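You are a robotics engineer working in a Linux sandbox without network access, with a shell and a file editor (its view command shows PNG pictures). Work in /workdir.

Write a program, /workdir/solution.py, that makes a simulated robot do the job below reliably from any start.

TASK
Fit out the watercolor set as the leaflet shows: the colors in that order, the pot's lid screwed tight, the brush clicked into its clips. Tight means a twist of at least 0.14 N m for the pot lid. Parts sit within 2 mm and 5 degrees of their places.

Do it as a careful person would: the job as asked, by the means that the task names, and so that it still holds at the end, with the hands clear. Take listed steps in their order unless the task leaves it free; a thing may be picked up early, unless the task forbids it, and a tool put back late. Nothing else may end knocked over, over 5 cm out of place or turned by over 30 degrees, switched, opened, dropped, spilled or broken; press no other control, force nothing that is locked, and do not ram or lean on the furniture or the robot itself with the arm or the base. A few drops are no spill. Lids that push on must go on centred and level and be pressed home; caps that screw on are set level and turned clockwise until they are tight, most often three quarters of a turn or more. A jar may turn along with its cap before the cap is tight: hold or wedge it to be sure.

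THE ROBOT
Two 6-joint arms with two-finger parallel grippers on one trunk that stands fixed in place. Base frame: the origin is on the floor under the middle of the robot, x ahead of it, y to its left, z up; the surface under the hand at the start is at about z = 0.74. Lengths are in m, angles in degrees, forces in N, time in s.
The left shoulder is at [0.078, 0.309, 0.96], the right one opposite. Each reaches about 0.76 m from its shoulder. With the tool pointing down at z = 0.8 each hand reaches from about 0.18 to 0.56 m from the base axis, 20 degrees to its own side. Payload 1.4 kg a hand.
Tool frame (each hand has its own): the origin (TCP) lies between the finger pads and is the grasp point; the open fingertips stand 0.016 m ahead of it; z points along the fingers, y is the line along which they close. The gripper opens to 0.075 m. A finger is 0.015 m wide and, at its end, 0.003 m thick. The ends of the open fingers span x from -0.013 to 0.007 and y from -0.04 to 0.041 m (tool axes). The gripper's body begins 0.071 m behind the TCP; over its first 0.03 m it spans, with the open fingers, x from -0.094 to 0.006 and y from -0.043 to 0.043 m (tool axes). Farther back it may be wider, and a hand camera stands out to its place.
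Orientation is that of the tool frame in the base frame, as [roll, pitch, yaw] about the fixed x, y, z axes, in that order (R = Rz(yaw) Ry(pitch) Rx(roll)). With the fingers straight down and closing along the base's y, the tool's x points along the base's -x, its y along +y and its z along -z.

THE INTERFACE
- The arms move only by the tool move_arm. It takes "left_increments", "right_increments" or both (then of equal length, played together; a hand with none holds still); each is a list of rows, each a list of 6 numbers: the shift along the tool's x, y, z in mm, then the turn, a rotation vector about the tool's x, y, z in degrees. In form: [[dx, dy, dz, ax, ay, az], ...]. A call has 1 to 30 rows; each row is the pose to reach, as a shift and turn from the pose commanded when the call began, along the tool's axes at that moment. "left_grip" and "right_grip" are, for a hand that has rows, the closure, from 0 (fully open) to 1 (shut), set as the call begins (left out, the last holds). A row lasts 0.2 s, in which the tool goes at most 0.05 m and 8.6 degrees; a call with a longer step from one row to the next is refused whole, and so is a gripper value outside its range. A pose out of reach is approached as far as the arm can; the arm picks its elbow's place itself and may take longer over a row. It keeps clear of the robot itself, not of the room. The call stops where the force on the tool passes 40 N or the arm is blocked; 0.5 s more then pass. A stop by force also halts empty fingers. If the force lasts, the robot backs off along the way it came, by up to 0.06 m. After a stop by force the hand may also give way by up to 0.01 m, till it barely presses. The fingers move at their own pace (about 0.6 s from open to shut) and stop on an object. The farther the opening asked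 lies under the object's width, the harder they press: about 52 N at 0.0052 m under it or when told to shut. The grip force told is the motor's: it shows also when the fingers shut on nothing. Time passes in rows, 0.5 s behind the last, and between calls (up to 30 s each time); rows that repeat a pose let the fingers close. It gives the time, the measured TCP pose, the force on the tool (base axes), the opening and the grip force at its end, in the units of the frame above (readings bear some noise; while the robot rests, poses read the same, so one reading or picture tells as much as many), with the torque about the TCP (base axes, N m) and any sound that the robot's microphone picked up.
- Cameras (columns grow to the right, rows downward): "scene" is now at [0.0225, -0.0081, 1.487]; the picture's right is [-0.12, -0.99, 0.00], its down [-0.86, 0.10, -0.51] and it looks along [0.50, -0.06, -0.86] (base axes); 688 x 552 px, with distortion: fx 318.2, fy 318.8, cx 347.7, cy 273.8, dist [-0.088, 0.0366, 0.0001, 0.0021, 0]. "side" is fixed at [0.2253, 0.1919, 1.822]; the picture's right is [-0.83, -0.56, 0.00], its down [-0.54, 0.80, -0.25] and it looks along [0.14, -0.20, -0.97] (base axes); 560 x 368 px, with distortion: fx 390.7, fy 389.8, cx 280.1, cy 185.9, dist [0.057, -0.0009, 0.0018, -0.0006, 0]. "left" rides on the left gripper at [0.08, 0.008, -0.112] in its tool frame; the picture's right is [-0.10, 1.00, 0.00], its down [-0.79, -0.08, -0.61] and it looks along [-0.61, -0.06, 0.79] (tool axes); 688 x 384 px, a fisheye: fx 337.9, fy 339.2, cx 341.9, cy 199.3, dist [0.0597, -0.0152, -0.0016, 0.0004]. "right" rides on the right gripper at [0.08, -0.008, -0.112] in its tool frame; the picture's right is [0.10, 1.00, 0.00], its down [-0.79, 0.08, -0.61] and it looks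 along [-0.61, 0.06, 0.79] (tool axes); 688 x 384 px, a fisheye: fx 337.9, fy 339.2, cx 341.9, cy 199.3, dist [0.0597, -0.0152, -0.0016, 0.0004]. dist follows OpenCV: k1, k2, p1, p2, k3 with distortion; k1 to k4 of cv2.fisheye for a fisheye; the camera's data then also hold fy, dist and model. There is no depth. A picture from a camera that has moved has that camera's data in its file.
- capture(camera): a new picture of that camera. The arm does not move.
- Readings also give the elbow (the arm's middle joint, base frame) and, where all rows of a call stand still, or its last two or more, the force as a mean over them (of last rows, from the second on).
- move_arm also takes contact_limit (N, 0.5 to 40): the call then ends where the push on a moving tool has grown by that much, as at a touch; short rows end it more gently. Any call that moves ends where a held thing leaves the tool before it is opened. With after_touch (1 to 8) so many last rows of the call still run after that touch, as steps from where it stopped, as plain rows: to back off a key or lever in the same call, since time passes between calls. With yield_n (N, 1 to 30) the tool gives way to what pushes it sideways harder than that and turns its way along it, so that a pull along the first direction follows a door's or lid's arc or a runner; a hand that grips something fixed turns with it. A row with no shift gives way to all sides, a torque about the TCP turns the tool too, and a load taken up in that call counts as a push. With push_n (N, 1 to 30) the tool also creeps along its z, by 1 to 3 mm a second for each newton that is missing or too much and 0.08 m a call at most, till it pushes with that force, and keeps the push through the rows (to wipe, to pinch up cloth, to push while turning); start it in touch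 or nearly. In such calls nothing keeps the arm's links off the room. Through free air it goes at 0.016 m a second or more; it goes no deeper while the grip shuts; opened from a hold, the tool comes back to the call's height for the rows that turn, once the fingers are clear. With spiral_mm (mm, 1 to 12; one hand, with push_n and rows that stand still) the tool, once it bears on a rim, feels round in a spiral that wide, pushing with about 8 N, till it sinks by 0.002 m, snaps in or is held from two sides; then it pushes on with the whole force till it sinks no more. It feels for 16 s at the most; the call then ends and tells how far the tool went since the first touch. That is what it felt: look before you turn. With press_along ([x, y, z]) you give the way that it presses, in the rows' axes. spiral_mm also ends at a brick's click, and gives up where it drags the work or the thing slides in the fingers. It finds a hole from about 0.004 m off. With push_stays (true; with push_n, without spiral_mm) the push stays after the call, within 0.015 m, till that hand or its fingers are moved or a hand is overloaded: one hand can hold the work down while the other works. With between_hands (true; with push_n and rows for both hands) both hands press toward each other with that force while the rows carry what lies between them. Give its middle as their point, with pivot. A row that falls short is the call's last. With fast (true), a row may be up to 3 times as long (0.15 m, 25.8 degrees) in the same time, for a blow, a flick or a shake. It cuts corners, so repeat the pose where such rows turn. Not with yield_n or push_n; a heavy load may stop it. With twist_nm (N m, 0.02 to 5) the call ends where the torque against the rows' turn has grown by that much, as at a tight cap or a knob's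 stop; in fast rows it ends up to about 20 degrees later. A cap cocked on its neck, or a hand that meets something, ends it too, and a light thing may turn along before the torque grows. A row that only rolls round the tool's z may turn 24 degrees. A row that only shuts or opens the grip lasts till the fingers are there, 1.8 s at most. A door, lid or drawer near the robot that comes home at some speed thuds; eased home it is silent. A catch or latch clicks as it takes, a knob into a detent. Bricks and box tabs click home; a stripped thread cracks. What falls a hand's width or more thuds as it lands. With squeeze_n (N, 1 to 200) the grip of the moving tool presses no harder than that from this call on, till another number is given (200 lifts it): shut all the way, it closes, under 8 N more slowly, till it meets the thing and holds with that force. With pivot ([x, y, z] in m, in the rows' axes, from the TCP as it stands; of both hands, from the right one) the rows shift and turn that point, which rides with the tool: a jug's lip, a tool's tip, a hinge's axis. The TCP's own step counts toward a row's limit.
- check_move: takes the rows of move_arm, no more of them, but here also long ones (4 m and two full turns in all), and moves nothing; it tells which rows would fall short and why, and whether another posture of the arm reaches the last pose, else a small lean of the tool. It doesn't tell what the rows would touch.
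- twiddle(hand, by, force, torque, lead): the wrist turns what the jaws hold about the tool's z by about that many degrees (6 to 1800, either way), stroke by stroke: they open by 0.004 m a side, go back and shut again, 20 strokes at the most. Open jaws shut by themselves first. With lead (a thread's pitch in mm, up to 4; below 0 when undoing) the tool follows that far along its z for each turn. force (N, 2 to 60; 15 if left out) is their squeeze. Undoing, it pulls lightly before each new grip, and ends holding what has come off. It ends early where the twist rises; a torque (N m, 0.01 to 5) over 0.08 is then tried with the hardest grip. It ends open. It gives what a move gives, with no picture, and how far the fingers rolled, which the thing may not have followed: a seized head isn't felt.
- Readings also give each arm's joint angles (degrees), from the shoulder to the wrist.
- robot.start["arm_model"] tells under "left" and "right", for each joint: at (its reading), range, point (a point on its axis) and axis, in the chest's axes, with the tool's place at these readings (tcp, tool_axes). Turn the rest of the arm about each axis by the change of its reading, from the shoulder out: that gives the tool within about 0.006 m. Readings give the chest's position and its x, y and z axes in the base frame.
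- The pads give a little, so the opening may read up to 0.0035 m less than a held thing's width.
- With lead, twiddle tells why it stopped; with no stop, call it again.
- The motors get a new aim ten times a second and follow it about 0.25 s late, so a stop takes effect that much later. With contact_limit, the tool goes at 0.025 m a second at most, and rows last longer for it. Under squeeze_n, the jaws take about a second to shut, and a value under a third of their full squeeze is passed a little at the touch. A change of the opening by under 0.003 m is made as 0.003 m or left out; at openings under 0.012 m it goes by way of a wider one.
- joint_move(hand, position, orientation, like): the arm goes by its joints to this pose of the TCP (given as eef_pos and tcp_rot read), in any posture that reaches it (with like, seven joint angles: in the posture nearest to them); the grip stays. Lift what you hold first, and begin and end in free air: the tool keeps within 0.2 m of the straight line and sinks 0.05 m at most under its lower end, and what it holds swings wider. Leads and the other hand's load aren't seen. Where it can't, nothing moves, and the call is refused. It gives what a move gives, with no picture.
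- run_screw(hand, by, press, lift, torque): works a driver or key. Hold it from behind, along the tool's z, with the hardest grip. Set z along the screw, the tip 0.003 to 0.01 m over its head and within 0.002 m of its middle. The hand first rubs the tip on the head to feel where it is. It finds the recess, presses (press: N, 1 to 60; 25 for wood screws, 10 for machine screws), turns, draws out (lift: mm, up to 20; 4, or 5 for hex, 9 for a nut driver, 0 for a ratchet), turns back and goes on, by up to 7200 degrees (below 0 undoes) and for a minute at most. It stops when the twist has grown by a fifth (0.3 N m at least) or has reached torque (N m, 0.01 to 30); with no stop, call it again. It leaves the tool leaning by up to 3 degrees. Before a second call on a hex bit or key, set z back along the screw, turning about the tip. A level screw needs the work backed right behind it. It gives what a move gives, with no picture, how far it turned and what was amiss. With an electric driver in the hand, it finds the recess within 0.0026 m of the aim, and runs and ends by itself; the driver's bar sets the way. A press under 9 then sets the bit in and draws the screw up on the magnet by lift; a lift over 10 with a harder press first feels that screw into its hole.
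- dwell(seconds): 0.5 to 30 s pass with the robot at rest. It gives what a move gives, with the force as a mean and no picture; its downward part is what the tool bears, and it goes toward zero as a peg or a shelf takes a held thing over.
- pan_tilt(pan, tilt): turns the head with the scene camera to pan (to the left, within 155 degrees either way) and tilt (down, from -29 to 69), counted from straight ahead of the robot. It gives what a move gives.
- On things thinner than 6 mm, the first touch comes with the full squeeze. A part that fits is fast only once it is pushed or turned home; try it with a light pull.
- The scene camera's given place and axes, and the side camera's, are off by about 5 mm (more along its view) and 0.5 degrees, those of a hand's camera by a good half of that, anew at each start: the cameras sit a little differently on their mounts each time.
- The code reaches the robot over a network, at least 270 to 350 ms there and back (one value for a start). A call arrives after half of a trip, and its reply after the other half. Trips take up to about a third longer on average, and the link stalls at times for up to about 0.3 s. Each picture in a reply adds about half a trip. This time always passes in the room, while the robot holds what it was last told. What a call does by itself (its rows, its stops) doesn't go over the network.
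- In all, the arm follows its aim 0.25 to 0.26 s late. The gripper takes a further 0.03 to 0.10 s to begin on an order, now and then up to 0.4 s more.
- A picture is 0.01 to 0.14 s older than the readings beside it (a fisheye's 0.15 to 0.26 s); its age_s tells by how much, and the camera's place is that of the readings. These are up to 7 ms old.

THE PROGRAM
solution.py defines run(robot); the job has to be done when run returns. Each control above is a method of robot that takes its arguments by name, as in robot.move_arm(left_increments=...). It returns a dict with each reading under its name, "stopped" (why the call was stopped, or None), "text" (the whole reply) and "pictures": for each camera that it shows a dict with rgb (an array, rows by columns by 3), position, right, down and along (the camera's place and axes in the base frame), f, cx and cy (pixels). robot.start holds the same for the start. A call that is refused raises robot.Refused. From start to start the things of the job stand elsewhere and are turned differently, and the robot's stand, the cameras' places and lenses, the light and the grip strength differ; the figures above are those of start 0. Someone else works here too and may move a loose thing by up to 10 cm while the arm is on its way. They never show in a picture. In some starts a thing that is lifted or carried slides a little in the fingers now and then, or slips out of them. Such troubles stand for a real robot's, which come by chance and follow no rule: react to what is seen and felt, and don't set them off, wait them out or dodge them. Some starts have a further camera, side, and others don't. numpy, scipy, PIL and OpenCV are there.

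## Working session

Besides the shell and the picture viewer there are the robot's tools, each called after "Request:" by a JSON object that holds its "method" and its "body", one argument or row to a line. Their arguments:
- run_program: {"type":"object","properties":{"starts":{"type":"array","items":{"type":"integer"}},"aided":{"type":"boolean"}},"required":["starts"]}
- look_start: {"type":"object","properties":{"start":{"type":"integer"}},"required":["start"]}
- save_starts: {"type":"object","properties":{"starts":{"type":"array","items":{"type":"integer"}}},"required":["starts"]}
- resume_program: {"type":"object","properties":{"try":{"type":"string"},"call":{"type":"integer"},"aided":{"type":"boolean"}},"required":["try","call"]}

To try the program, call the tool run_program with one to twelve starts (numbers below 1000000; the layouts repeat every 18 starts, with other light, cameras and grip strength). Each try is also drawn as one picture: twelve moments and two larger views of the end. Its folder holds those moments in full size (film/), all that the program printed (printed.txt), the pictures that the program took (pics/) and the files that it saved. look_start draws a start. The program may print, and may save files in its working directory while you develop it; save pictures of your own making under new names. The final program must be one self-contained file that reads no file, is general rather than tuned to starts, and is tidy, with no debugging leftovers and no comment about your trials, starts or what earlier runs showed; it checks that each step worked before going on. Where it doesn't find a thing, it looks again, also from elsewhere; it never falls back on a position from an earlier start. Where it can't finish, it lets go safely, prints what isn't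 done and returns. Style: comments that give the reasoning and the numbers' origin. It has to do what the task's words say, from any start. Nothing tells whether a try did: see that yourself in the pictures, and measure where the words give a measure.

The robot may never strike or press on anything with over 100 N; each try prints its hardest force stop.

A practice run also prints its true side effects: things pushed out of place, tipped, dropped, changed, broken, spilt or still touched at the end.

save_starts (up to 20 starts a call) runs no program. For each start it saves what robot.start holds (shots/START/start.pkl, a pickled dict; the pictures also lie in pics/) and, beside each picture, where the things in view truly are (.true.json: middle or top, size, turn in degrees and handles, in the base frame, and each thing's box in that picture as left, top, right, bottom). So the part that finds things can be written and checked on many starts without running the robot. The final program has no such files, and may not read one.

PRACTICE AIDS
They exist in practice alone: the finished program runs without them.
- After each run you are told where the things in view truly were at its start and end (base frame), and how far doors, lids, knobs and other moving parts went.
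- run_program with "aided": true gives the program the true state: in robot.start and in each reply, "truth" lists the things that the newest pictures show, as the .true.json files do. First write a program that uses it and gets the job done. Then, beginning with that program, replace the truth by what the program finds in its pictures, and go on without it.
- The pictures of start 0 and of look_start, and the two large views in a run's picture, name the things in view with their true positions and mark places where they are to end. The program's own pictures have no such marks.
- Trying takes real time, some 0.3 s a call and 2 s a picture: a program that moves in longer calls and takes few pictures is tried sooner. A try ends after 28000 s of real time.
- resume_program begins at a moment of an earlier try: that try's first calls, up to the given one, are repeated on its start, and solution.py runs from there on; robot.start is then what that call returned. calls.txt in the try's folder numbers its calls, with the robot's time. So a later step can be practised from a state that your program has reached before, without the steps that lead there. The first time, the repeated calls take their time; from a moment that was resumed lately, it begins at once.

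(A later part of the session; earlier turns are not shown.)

```bash
cd /workdir; ls; wc -l src/*.py; cat src/pA_fit.py
```

```text
build.py
dev
pics
runs
shots
solution.py
src
src_021
start0
tmp
   257 src/p1_base.py
   273 src/p2_shape.py
    84 src/p3_models.py
    54 src/p3b_grasps.py
    67 src/p4_find.py
   330 src/p4b_parts.py
    74 src/p5_kin.py
   240 src/p6_arm.py
   133 src/p7_terrain.py
   159 src/p7b_plan.py
   258 src/p8_bench.py
   197 src/p9_hands.py
   285 src/pA_fit.py
   186 src/pB_job.py
  2597 total
# ----------------------------------------------------------------------------
# Fitting the parts in
# ----------------------------------------------------------------------------

def slanted(part, side, tilt, across, height):
    """A part's pose in its seat's frame with the corner on one side lowest, moved toward that side and
    lifted (mm). At full tilt (1) its far edges are 5 mm higher, which is the depth of the hollows."""
    half = part.corners[part.corners[:, 2] < MM, :2].max(0)
    side = unit(np.array(side)) if part.round else np.array(side)
    x, y = side * 2.5 * MM / half * tilt
    return shift(np.r_[side * across, height] * MM) @ about(np.r_[side * half, 0], from_twist(np.array([0, 0, 0, -y, x, 0])))


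SLANTS = [(side, tilt) for tilt in (1, 0.7, 0.45, 0.2) for side in ((1, 1), (1, -1), (-1, 1), (-1, -1))]


def entry(part):
    """How far short of its seat a part comes down, and how far it is driven on beyond it (mm).
    Along a rack the next cake is only 6 mm off. The lid goes over the pot's neck and not into a hollow,
    so it comes the other way round, and more gently, for the pot is light."""
    if part.shape is LID:
        return np.array([4.5, 4.5]), -3.2
    return np.array([-3 if part.shape is CAKE else -4.5, -4.5]), 8


def perches(part):
    """How a part may sit, in its seat's frame, if it isn't home: an edge on the rim, all on it, or upside down."""
    if part.shape is BRUSH:
        return [shift(6 * MM, 0, 0)]
    return ([slanted(part, side, 1, -2.5, 0) for side in ((1, 0), (-1, 0), (0, 1), (0, -1))]
            + [slanted(part, side, 0, 2.5, 4.6) for side, _ in SLANTS[:4]] + list(part.flips))


class Fitter(Hands):
    def slant_costs(self, arm, part, hand, opening, S, terrain):
        """What each of the SLANTS into the seat S costs, for a hand that holds the part at `hand`.
        The terrain is too coarse for fingers between cakes, so their gap to those is reckoned here."""
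        back, on = entry(part)
        keys = ((back, 6), (back, 0), (on / 8, 0))
        hands = S @ np.array([[slanted(part, side, tilt, *key) for key in keys] for side, tilt in SLANTS]) @ hand
        costs = effort(arm, hands.reshape(-1, 4, 4), opening, terrain, 8 * MM).reshape(hands.shape[:2]).max(1)
        tips, gap = apply(hands, hand_points(opening, arm.side)[0]), np.full(len(SLANTS), 2.5 * MM)
        for T, solid in self.screens(part):
            if solid is CAKE.solids[0]:
                gap = np.minimum(gap, solid.distance(apply(inv(T), tips)).min((1, 2)))
        return np.minimum(costs, 99) + [12 * (1 - tilt) for _, tilt in SLANTS] + 1.5 * (2.5 - gap / MM)

    def fitting_costs(self, part, goal, terrain):
        """The cost of the best slant for each arm, grasp and symmetry. Round parts have room all round."""
        costs = efforts(self.arms, part, part.grasps, goal[None], terrain, True)[:, :, 0]
        for a, g, k in [] if part.round else np.argwhere(np.isfinite(costs)):
            hand = part.symmetries[k] @ part.grasps[g].hand
            costs[a, g, k] = self.slant_costs(self.arms[a], part, hand, part.grasps[g].width, goal, terrain).min()
        return costs

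    def insert(self, move, seat):
        """Sets the held part into a hollow. That leaves under 1 mm a side and has no lead-in, and the arm
        can't be aimed so well. So the part comes down corner first, slides toward the hollow's corner
        till the walls stop it, and is levelled there: that catches about 4 mm either way."""
        part, arm, bias = move.part, move.arm, np.zeros(3)
        back, on = entry(part)
        spin = part.spun_like(np.eye(4), inv(self.block @ seat) @ move.end)
        costs = self.slant_costs(arm, part, spin @ inv(move.held), move.grasp.width, self.block @ seat, self.terrain())
        note("costs", costs[:8])
        for attempt in range(4):
            side, tilt = SLANTS[costs.argmin()]
            note("insert", side, tilt)
            picture = self.carry(move, self.block @ seat @ slanted(part, side, tilt, back - on / 4, 21) @ spin, attempt > 0)
            S = self.block_under(move, picture) @ seat
            show("hover", picture, (BLOCK, S @ inv(seat), self.screens()))
            keys = ((tilt, back - on / 4, 13), (tilt, back, 6), (tilt, back, -2.5), (tilt, 0.4 * on, -3), (tilt, on, -3),
                    (0, 0.75 * on, -3), (0, 0.25 * on, -3))
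            arm.glide(*[S @ shift(bias) @ slanted(part, side, *key) @ spin @ inv(move.held) for key in keys], step=2.5 * MM)
            note("level", to_twist(inv(S @ spin) @ arm.hand @ move.held) / sigmas(1, 1), arm.reply[arm.name + "_force"])
            picture, _ = self.in_hand(move)
            T = inv(self.block_under(move, picture) @ seat) @ arm.hand @ move.held
            off = apply(T, part.middle) - part.middle
            note("set", off / MM, "tilt %.0f" % angle_between(T[:3, 2], UP))
            truth(self, part, seat)
            # On the rim it is 4.6 mm too high, or more. A height that stays doubtful is left to the closer look.
            if off[2] < (3.3 + 0.4 * attempt) * MM and angle_between(T[:3, 2], UP) < 9:
                return self.let_go(move)
            arm.lift(0.02)
            # The arm would miss in the same way again, so the next try leans and aims against the miss.
            miss = np.clip(off[:2], -5 * MM, 5 * MM)
            bias[:2] -= 0.4 * miss
            costs += [2 * (other == side) + np.sign(on) * miss @ other / (4 * MM) for other, _ in SLANTS]
        raise Trouble("the %s doesn't go in" % part.name)

    def clip(self, move, seat):
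        """Lays the brush in its clips and presses it till it snaps in. Nothing there sets it lengthwise, and it
        snaps only within 2 mm of its place, so it is pressed where the picture shows it within about 1 mm.
        Where it doesn't snap even so, the picture is off, and it is tried a little to either side."""
        part, arm = move.part, move.arm
        spin = part.spun_like(np.eye(4), inv(self.block @ seat) @ move.end)
        S = self.block_under(move, self.carry(move, self.block @ raised(seat, 0.025) @ spin)) @ seat
        arm.snapped = False
        for along in np.array([0, 2.5, -2.5, 5, -5, 1, -1]) * MM:
            for attempt in range(6):
                hand = S @ shift(0, 0, along) @ spin @ inv(move.held)
                arm.settle(raised(hand, 8 * MM), UP, MM, 2 * MM)
                arm.glide(raised(hand, -2.5 * MM), step=2 * MM)
                picture, _ = self.in_hand(move)
                S = self.block_under(move, picture) @ seat
                fit = part.fit(arm.hand @ move.held, [picture], loosely(S @ spin, (1.5, 1.5, 10), (1.5, 1.5, 30)), wobble=STEADY)
                off = apply(inv(S) @ fit.T, part.middle) - part.middle - (0, 0, along)
                note("in clips %.2f" % fit.merit, along / MM, off / MM, (arm.hand - hand)[:3, 3] / MM, arm.snapped)
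                show("clips", picture, (BRUSH, fit.T), (BLOCK, S @ inv(seat), self.screens()))
                truth(self, part, seat)
                if arm.snapped or np.linalg.norm(off[:2]) < 2.5 * MM and abs(off[2]) < (0.8 + 0.15 * attempt) * MM:
                    self.press_home(arm)
                    break
                arm.lift(0.012)
            truth(self, part, seat)
            if arm.snapped:
                self.clicked = True
                return self.let_go(move)
            arm.lift(0.012)
        raise Trouble("the brush doesn't click into its clips")

    @staticmethod
    def press_home(arm):
        """Bears down harder and harder, and once more after the snap. From 25 N on the handle slides in the fingers."""
        hand = arm.hand
        for force in (10, 15, 20, 24):
            snapped = arm.snapped
            reply = arm.press([hand], force)
            note("press", force, reply[arm.name + "_force"], reply.get("heard"), (arm.hand - hand)[:3, 3] / MM)
            if snapped and force > 10:
                break
        arm.press([hand], 0)

    def judge(self, part, seat, pictures, benefit=0.03):
        """Notes where a part on the block is, and tells whether that is its seat. A free fit can bend to
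        stray edges, so the seat is held against the likely wrong poses, each with the same play.
        The seat has the benefit of the doubt by so much support."""
        S = self.block @ seat
        options = dict(screens=self.screens(part) + [(self.block, BLOCK.solids[0])], wobble=sigmas(0.4, 0.08))
        seated, *others = [part.held_to(S @ T, pictures, **options) for T in (np.eye(4), *perches(part))]
        wrong = max(others, key=lambda fit: fit.support)
        free = part.refine(np.array([wrong.T, seated.T, part.T]), pictures, **options)
        note("JUDGE", part.name, "seated %.2f/%.2f wrong %d %.2f free %.2f/%.2f" % (seated.merit, seated.support, others.index(wrong), wrong.support, free.merit, free.support),
             to_twist(inv(S) @ part.spun_like(free.T, S)) / sigmas(1, 1), to_twist(inv(S) @ seated.T) / sigmas(1, 1))
        for k, picture in enumerate(pictures):
            show("judge%d" % k, picture, (part.shape, free.T, options["screens"]), (part.shape, S, options["screens"]))
        truth(self, part, seat)
        if (seated.merit + benefit > 0.43 and seated.support + benefit > max(wrong.support, free.support - 0.12, 0.48)
                and not part.mistaken(seated.T, pictures)):
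            part.T, part.seat, part.last_seen = seated.T, inv(self.block) @ seated.T, S[:3, 3]
        elif free.merit > 0.42:
            part.lies(part.spun_like(free.T, S), self.terrain(part))
        else:
            part.T = part.seat = None
        return part.seat is not None

    def set_by_block(self, picture):
        """The picture, with its camera's place taken from the block in it."""
        picture.T = self.block @ inv(self.sight(picture, self.screens())) @ picture.T
        return picture

    def two_views(self, arm, spot):
        """Close pictures of a spot on the block, slanting and from sides far apart, so that heights show."""
        terrain = self.terrain()
        poses, q = self.viewpoints(arm, spot, terrain, (0.16, 0.185, 0.21, 0.25))
        if not len(poses):
            raise Trouble("the %s hand can't look at the block" % arm.name)
        sights = (poses @ arm.lens)[:, :3, 3] - spot
        costs = ((angle_between(sights, UP) - 40) / 15) ** 2 + np.linalg.norm(sights, axis=1) / 0.04 + np.abs(q - arm.q).max(1)
        pairs = costs[:, None] + costs + (np.maximum(65 - angle_between(sights[:, None], sights), 0) / 12) ** 2
        pictures = []
        for i in sorted(np.unravel_index(pairs.argmin(), pairs.shape), key=lambda i: np.abs(q[i] - arm.q).max()):
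            self.travel(arm, poses[i], terrain, opening=0.075)
            pictures.append(self.set_by_block(arm.look()))
        return pictures

    def check(self, part, seat, arm):
        """Looks whether the part that the arm has just left sits in its seat, and its neighbours still in theirs."""
        spot = apply(self.block @ seat, part.middle)
        pictures = self.two_views(arm, spot)
        seated = self.judge(part, seat, pictures)
        for other in self.parts:
            if other is not part and other.seat is not None and np.linalg.norm(other.centre - spot) < 0.03:
                # A lid hides much of its pot, but if it sits right, so does the pot.
                if other.shape is CAKE or other.shape is POT and not seated:
                    self.judge(other, other.seat, pictures, 0.15 if other.shape is CAKE else 0.3)
        return seated

    # -- the lid

    def run_down(self, lid, force):
        """Turns the lid clockwise, stroke by stroke, by the 525 degrees of its thread and some to spare.
        It is pressed down meanwhile, for from 8 N on the pot stays put while the thread runs free."""
        terrain = self.terrain(lid)
        costs = efforts(self.arms, lid, TURNING_GRASPS, lid.T[None], terrain, False)[:, :, 0]
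        sweeps = (150, 120, 100, 80, 60, 40, 30)
        costs = np.array([np.max([np.roll(costs, -k, 2) for k in range(sweep // 10 + 1)], 0) + 300 / sweep for sweep in sweeps])
        if np.isinf(costs.min()):
            raise Trouble("no hand can turn the lid")
        s, a, g, k = np.unravel_index(costs.argmin(), costs.shape)
        sweep, arm, grasp, seat = sweeps[s], self.arms[a], TURNING_GRASPS[g], lid.seat
        arc = rz(10 * k + np.arange(sweep, -1, -5)) @ grasp.hand
        note("run down", arm.name, sweep, "lean %.0f" % angle_between(grasp.hand[:3, 2], -UP), costs.min())
        self.travel(arm, raised(lid.T @ arc[0], 0.034), self.terrain(), opening=grasp.wide)
        S = self.sight(arm.look(), self.screens()) @ seat
        for turned in range(0, 580, sweep):
            sunk = min(turned / 360 * PITCH, seat[2, 3] / MM - BLOCK_FLOOR - LID_DOWN)
            poses = raised(S, -sunk * MM) @ arc
            if turned:
                arm.swing(arm.joints_for(raised(poses[::-1], 0.018)))
            arm.settle(poses[0], UP, 3 * MM, 2.5 * MM)
            arm.grip(0.0, squeeze_n=40)
            holding = abs(arm.opening - grasp.width + MM) < 3.5 * MM
            if holding:
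                arm.press(poses[:1], force)
                reply = arm.press(poses, force)
                note("stroke", turned, arm.opening, reply[arm.name + "_force"], reply[arm.name + "_ft_torque"], to_twist(inv(poses[-1]) @ arm.hand) / sigmas(1, 1), reply.get("heard"))
                arm.press(poses[-1:], 0)
            arm.grip(grasp.wide)
            arm.lift(0.018)
            if not holding:
                raise Trouble("the fingers don't get hold of the lid")
        pictures = self.two_views(arm, lid.centre)
        for height in (LID_DOWN, LID_SET):
            lid.T = self.block @ raised(seat, (BLOCK_FLOOR + height) * MM - seat[2, 3])
            if self.judge(lid, inv(self.block) @ lid.T, pictures, 0.08):
                break

    def meeting(self, move, other):
        """A pose of the held pot, well over the table, in which the other hand can come to its foot along
        its axis and which leaves both arms the most room. Random poses are bred toward that."""
        low, high = np.array([(0.34, -0.15, 0.98, -180, 60, -180), (0.44, 0.15, 1.14, 180, 130, 180)])
        tries = self.chance.uniform(low, high, (60000, 6))
        for spread in (0.1, 0.05, 0.02, 0):
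            poses = shifts(tries[:, :3]) @ rz(tries[:, 3]) @ ry(tries[:, 4]) @ rz(tries[:, 5])
            room = move.arm.kin.room(move.arm.joints_for(poses @ inv(move.held)))
            for back in (0, STANDOFF):
                room = np.minimum(room, other.kin.room(other.joints_for(poses @ shift(0, 0, -back)) * (1, 1, 1, 1, 1, 0)))
            best = np.argsort(-room)[:50]
            tries = np.repeat(tries[best], 200, 0)
            tries = np.clip(tries + self.chance.normal(size=tries.shape) * spread * (high - low), low, high)
        note("meeting", poses[best[0], :3, 3] / MM, poses[best[0], :3, 2], room[best[0]])
        if room[best[0]] < 5:
            raise Trouble("the hands can't meet")
        return poses[best[0]]

    def tighten(self, move):
        """The pot turns in its recess long before the lid is tight. So one hand holds the lid in mid-air,
        and the other takes the pot by its foot, along its axis, and turns it with the wrist's roll alone."""
        arm = next(arm for arm in self.arms if arm is not move.arm)
        self.carry(move, self.meeting(move, arm))
        # On the pot's axis with a bite of 22 mm, rolled to the beginning of a stroke.
        hand = move.arm.hand @ move.held @ shift(0, 0, 6 * MM)
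        hand = hand @ turn(2, -rad(80) - arm.joints_for(hand)[5] * arm.kin.sign[5])
        path = route(arm, hand @ shift(0, 0, -STANDOFF), self.unexplored())
        try:
            self.helper = arm
            arm.swing(path, opening=0.075)
            for _ in range(5):
                arm.glide(hand)
                idle = np.mean([self.roll(arm) for _ in range(5)][1:])
                arm.grip(0.0, squeeze_n=200)
                note("foot closed", arm.opening, move.arm.opening, "idle %.2f" % idle)
                if abs(arm.opening - 0.037) > 4 * MM:
                    raise Trouble("the fingers don't get hold of the pot")
                twists = [0]
                for _ in range(36):
                    twists.append(self.roll(arm) - idle)
                    if np.mean(twists[-2:]) > self.TWIST:
                        self.tight = True
                        return
                arm.grip(0.07)
        finally:
            self.withdraw(arm)
        raise Trouble("the lid doesn't get tight")

    TWIST = 0.25        # N m over the wrist's own friction: 0.14 are asked, and a reading is good to 0.04

    @staticmethod
    def roll(arm):
        """Rolls the wrist clockwise by a small step. Returns the twist that this takes."""
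        aim = arm.aim + rad([0, 0, 0, 0, 0, 4]) * arm.kin.sign
        reply = arm.send([aim, aim])
        torque = -np.array(reply[arm.name + "_ft_torque"]) @ arm.hand[:3, 2]
        note("twist %.1f lag %.2f torque %.3f" % (np.degrees(arm.q[5]), np.degrees(arm.aim - arm.q)[5], torque), reply.get("heard"), reply[arm.name + "_force"], arm.opening)
        return torque
```

```bash
cd /workdir; cat solution.py; python dev/l1.py 028
```

```text
import sys; sys.path.insert(0,'/workdir/dev')
from dbg import *
def run(robot):
    def go():
        job=Job(wrap(robot)); job.explore()
        hollow=lambda c: shift(np.r_[c,BLOCK_FLOOR]*MM)
        far=lambda p: p.T is not None and min(np.linalg.norm((p.centre-a.kin.foot)[:2]) for a in job.arms)>.66
        if any(far(p) for p in job.racks+job.rows[0]+job.rows[1]):
            rack=max(job.racks,key=far); job.install(rack,hollow(POCKETS[0]))
            for cake,x in zip([c for c in job.rows[0]+job.rows[1] if far(c)],CELLS):
                if rack.seat is not None: job.install(cake,rack.seat@shift(x*MM,0,RACK_FLOOR*MM))
            rounds=1
        else: rounds=4
        job.install(job.pot,hollow(POT_RECESS))
        for k in range(rounds):
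            if job.pot.seat is None: job.install(job.pot,hollow(POT_RECESS))
            job.lid.seat=None
            job.install(job.lid,raised(job.pot.seat,LID_SET*MM),job.pot)
        job.install(job.brush,shift(np.array(BRUSH_PLACE)*MM)@ry(-90))
        job.finish(); note('UNDONE',job.undone())
    guarded(go,2000,14)
57 136 (1, 1) 1       lean  1 dir  -52 el  65 level   -4.   2.7   4.9 set   2.8  -2.2   6.2     1 true   3.1   -1.   6.4     1 --
57 141 (-1, -1) 1     lean  1 dir  -90 el  65 level   3.1  -0.1   6.3 set  -2.4  -1.9   8.5     1 true   -2.  -0.9   6.4     1 --
57 146 (-1, 1) 1      lean  3 dir  -75 el  66 level   2.4   6.8   6.7 set   3.4  -7.4    6.     2 true    4.  -6.3   6.4     2 --
57 152 (-1, -1) 1     lean  1 dir -109 el  67 level   2.8  -1.3   0.1 set  -0.5   0.6   0.1     1 true  -1.4    2.   0.4     1 OK
57 177 (1, -1) 1      lean  0 dir  175 el  64 level   1.8   2.4   1.5 set   0.1  -0.4   1.8     1 true   0.4  -0.5   1.4     0 OK
57 200 (1, 1) 1       lean  1 dir  -96 el  67 level  -2.3   0.5  -0.1 set   0.5   -0.   0.3     0 true  -0.1   1.4   0.4     1 OK
57 220 (1, 1) 1       lean  1 dir  -89 el  70 level  -1.8   2.1   3.3 set   0.4  -2.6   4.6     0 true  -0.1  -1.3   4.4     1 --
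57 226 (-1, -1) 1     lean  1 dir -114 el  70 level   1.1   0.7  -0.6 set   1.6   0.7  -0.5     0 true   1.5   1.4   0.4     1 OK
60 119 (-1, 1) 1      lean 36 dir   62 el  48 level   6.4   0.8   9.8 set   4.5   4.9   7.8     1 true    4.   4.3   9.5     1 --
60 124 (-1, 1) 1      lean 36 dir   62 el  48 level   2.9  -0.1  10.7 set   2.7   1.5   9.9     1 true   3.3   1.2  10.5     0 --
60 129 (-1, 1) 1      lean 36 dir   61 el  51 level   1.3  -0.6   7.2 set   2.3  -1.4   7.3     1 true   3.5  -0.8   7.5     1 --
60 135 (-1, -1) 1     lean 37 dir   60 el  51 level   4.3  -4.9    8. set   5.3   4.4   6.8     2 true    5.   4.4   7.5     2 --
60 157 (-1, 1) 1      lean 37 dir   62 el  49 level   3.6  -0.9   6.4 set    4.   0.6   5.7     1 true   4.4   0.3   6.5     1 --
60 163 (-1, -1) 1     lean 36 dir   62 el  49 level  -0.7  -2.4  -0.1 set   0.3   0.5  -0.6     0 true   0.4  -0.1   0.5     1 OK
60 183 (-1, 1) 1      lean 36 dir   39 el  57 level   0.7   2.3  -0.6 set   0.6   0.7  -0.7     0 true  -0.2  -0.4   0.5     1 OK
60 212 (-1, 1) 1      lean 42 dir   73 el  53 level   1.2   1.7   1.1 set  -0.1   0.3   -0.     0 true  -0.3  -0.7   0.5     1 OK
61 117 (1, -1) 1      lean 20 dir   43 el  55 level  -2.5  -0.2   0.9 set  -0.1  -0.1   0.6     0 true   -0.   1.7   1.6     0 OK
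61 141 (-1, -1) 1     lean 20 dir  178 el  52 level  -2.5   0.1  -0.6 set  -0.6  -0.9  -0.2     1 true  -0.9   0.1   0.6     1 OK
61 161 (-1, -1) 1     lean 20 dir   44 el  56 level   2.2  -0.5  -0.5 set  -0.3  -0.8  -1.6     0 true    0.   0.4   0.6     1 OK
61 182 (1, 1) 1       lean 31 dir   44 el  63 level  -2.2   0.8   1.7 set  -0.5  -0.3   1.8     1 true  -0.6   0.3   0.6     1 OK
63 164 (1, -1) 1      lean  8 dir -143 el  52 level   2.6   4.5   5.5 set   0.8   -2.   5.5     1 true   0.7  -2.1   6.4     0 --
63 169 (1, 1) 1       lean  9 dir -143 el  51 level   2.8  -3.4   5.8 set  -3.9  -1.6   6.7     1 true  -4.3  -1.6   6.4     1 --
63 174 (1, -1) 1      lean  9 dir -141 el  54 level   2.1   3.7   5.5 set   0.1  -2.7   5.4     1 true  -0.4   -3.   6.4     1 --
63 179 (1, -1) 1      lean  9 dir -142 el  53 level   2.1   2.5   4.8 set  -0.5  -0.8   5.6     1 true  -0.2   -1.   6.4     1 --
63 199 (1, -1) 1      lean  8 dir -141 el  51 level   3.8    3.   4.3 set  -1.2  -1.5   4.9     1 true  -1.3  -1.9   6.4     1 --
63 204 (1, 1) 1       lean  8 dir -141 el  49 level   3.5  -4.1   5.5 set  -3.7  -1.2   6.9     1 true  -3.2  -0.7   7.4     0 --
63 209 (1, -1) 1      lean  8 dir -141 el  52 level  -0.2   4.5   5.6 set    2.  -0.7    6.     1 true   1.8  -1.2   6.4     0 --
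63 214 (1, 1) 1       lean  8 dir -143 el  51 level  -1.1  -3.6   5.5 set  -0.2   1.4   6.4     1 true   -0.    1.   7.4     0 --
63 240 (1, 1) 1       lean 31 dir   71 el  52 level  -6.1  -2.2   6.8 set  -1.8   4.1   6.8     1 true  -0.8   4.1   7.4     2 --
63 245 (1, 1) 1       lean 31 dir   70 el  54 level  -4.5   0.6   5.2 set   0.7   2.8   6.2     1 true   1.1   2.9   6.4     1 --
63 250 (1, -1) 1      lean 31 dir   70 el  53 level   1.9  -2.9    7. set  -1.9   0.6   7.6     2 true   -1.   1.1   7.4     2 --
63 256 (-1, -1) 1     lean 31 dir   69 el  54 level   2.2   0.5   6.1 set  -0.8  -1.4   7.4     2 true  -0.2   -1.   6.4     2 --
63 283 (1, 1) 1       lean 31 dir   70 el  53 level  -3.4  -0.3  -0.3 set   -1.   0.7    0.     1 true   -0.    1.   0.4     1 OK
63 306 (1, 1) 1       lean 31 dir -162 el  58 level   1.5    1.   2.4 set  -0.1   0.1   2.8     1 true   0.4   0.8   0.4     2 OK
63 328 (1, 1) 1       lean 30 dir   67 el  47 level   -3.   0.4   2.4 set   0.2   0.4   1.8     1 true  -0.1   0.3   0.4     0 OK
63 355 (1, -1) 1      lean 30 dir  -77 el  66 level  -2.3   1.9   3.2 set  -1.9  -0.9   2.5     1 true  -1.6   0.2   0.4     0 OK
64 125 (1, -1) 1      lean 21 dir -178 el  42 level   1.5   4.1   2.4 set   0.4   1.2   -0.     1 true    1.    2.   0.7     2 OK
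64 157 (-1, -1) 1     lean 30 dir   59 el  52 level   2.5  -1.3   1.9 set   0.1  -0.4   0.1     1 true  -0.1  -0.5   0.7     0 OK
64 179 (-1, -1) 1     lean 31 dir -179 el  54 level  -3.3  -0.4   2.3 set  -0.4    0.   2.1     1 true   1.1   0.3   0.7     1 OK
64 202 (1, 1) 1       lean 31 dir -179 el  54 level   1.9    1.   0.9 set  -0.2   0.4   1.8     1 true   1.3   1.1   0.7     1 OK
67 159 (-1, -1) 1     lean 36 dir  139 el  54 level    2.   1.9   3.1 set   0.5   0.3   1.7     0 true   0.5  -0.6   2.4     1 OK
68 120 (-1, -1) 1     lean  1 dir   64 el  62 level  -1.5    3.  -0.3 set  -1.2   2.2   -0.     1 true  -2.7   1.7   1.5     1 OK
68 141 (1, -1) 1      lean  1 dir  125 el  47 level   0.8   -4.   4.4 set   -0.   1.4   3.5     0 true   1.1   0.3   3.5     1 --
68 147 (-1, -1) 1     lean  1 dir  118 el  47 level   2.3    2.   3.1 set  -0.6    1.   2.4     1 true   -0.  -0.6   2.5     1 OK
68 168 (-1, -1) 1     lean  0 dir -147 el  75 level   1.2  -0.3   1.1 set   1.2   0.5   -1.     1 true   1.4  -0.6   0.5     0 OK
68 189 (-1, -1) 1     lean  1 dir  106 el  63 level  -2.9   1.6   0.7 set  -0.7  -0.2  -0.5     0 true  -0.1  -1.6   0.5     1 OK
70 158 (1, -1) 1      lean  8 dir   48 el  56 level   4.8    1.    6. set   1.7   2.9   5.4     2 true   0.4   2.6   7.4     1 --
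70 163 (-1, -1) 1     lean  8 dir   47 el  55 level  -2.9   3.9   3.8 set  -2.7    1.    4.     1 true  -3.7   0.8   6.4     0 --
70 168 (-1, -1) 1     lean  8 dir   48 el  56 level  -1.6   3.4   1.8 set  -1.8   1.4   2.5     1 true  -2.7   0.7   4.4     1 --
70 188 (-1, -1) 1     lean  8 dir  146 el  56 level   2.7   1.1   -0. set  -0.2   0.3  -1.1     0 true  -0.1   0.3   0.4     0 OK
70 212 (1, -1) 1      lean  8 dir   40 el  55 level   3.5  -0.8   0.3 set   1.7   0.5  -1.6     0 true   1.3   0.3   0.4     0 OK
70 232 (-1, -1) 1     lean  9 dir  133 el  56 level   3.5   1.4   2.5 set  -1.7    1.   0.7     1 true   -1.   1.1   1.4     1 OK
73 215 (1, 1) 1       lean 30 dir  100 el  62 level   1.9  -3.2   3.5 set   1.9   2.9   5.1     0 true   1.2   3.2   5.7     0 --
73 221 (1, 1) 1       lean 30 dir  100 el  63 level   1.6  -2.3   4.3 set   1.5   2.4   5.4     1 true   1.2   3.2   6.7     0 --
73 226 (1, -1) 1      lean 30 dir  101 el  65 level   0.6   0.3   1.6 set  -2.8  -0.6   1.3     1 true  -3.6   0.1   2.7     1 --
85 409 (-1, -1) 1     lean 30 dir  117 el  47 level   2.6   2.1   1.1 set   0.1   0.1  -0.3     0 true  -0.8  -0.6   0.9     1 OK
```

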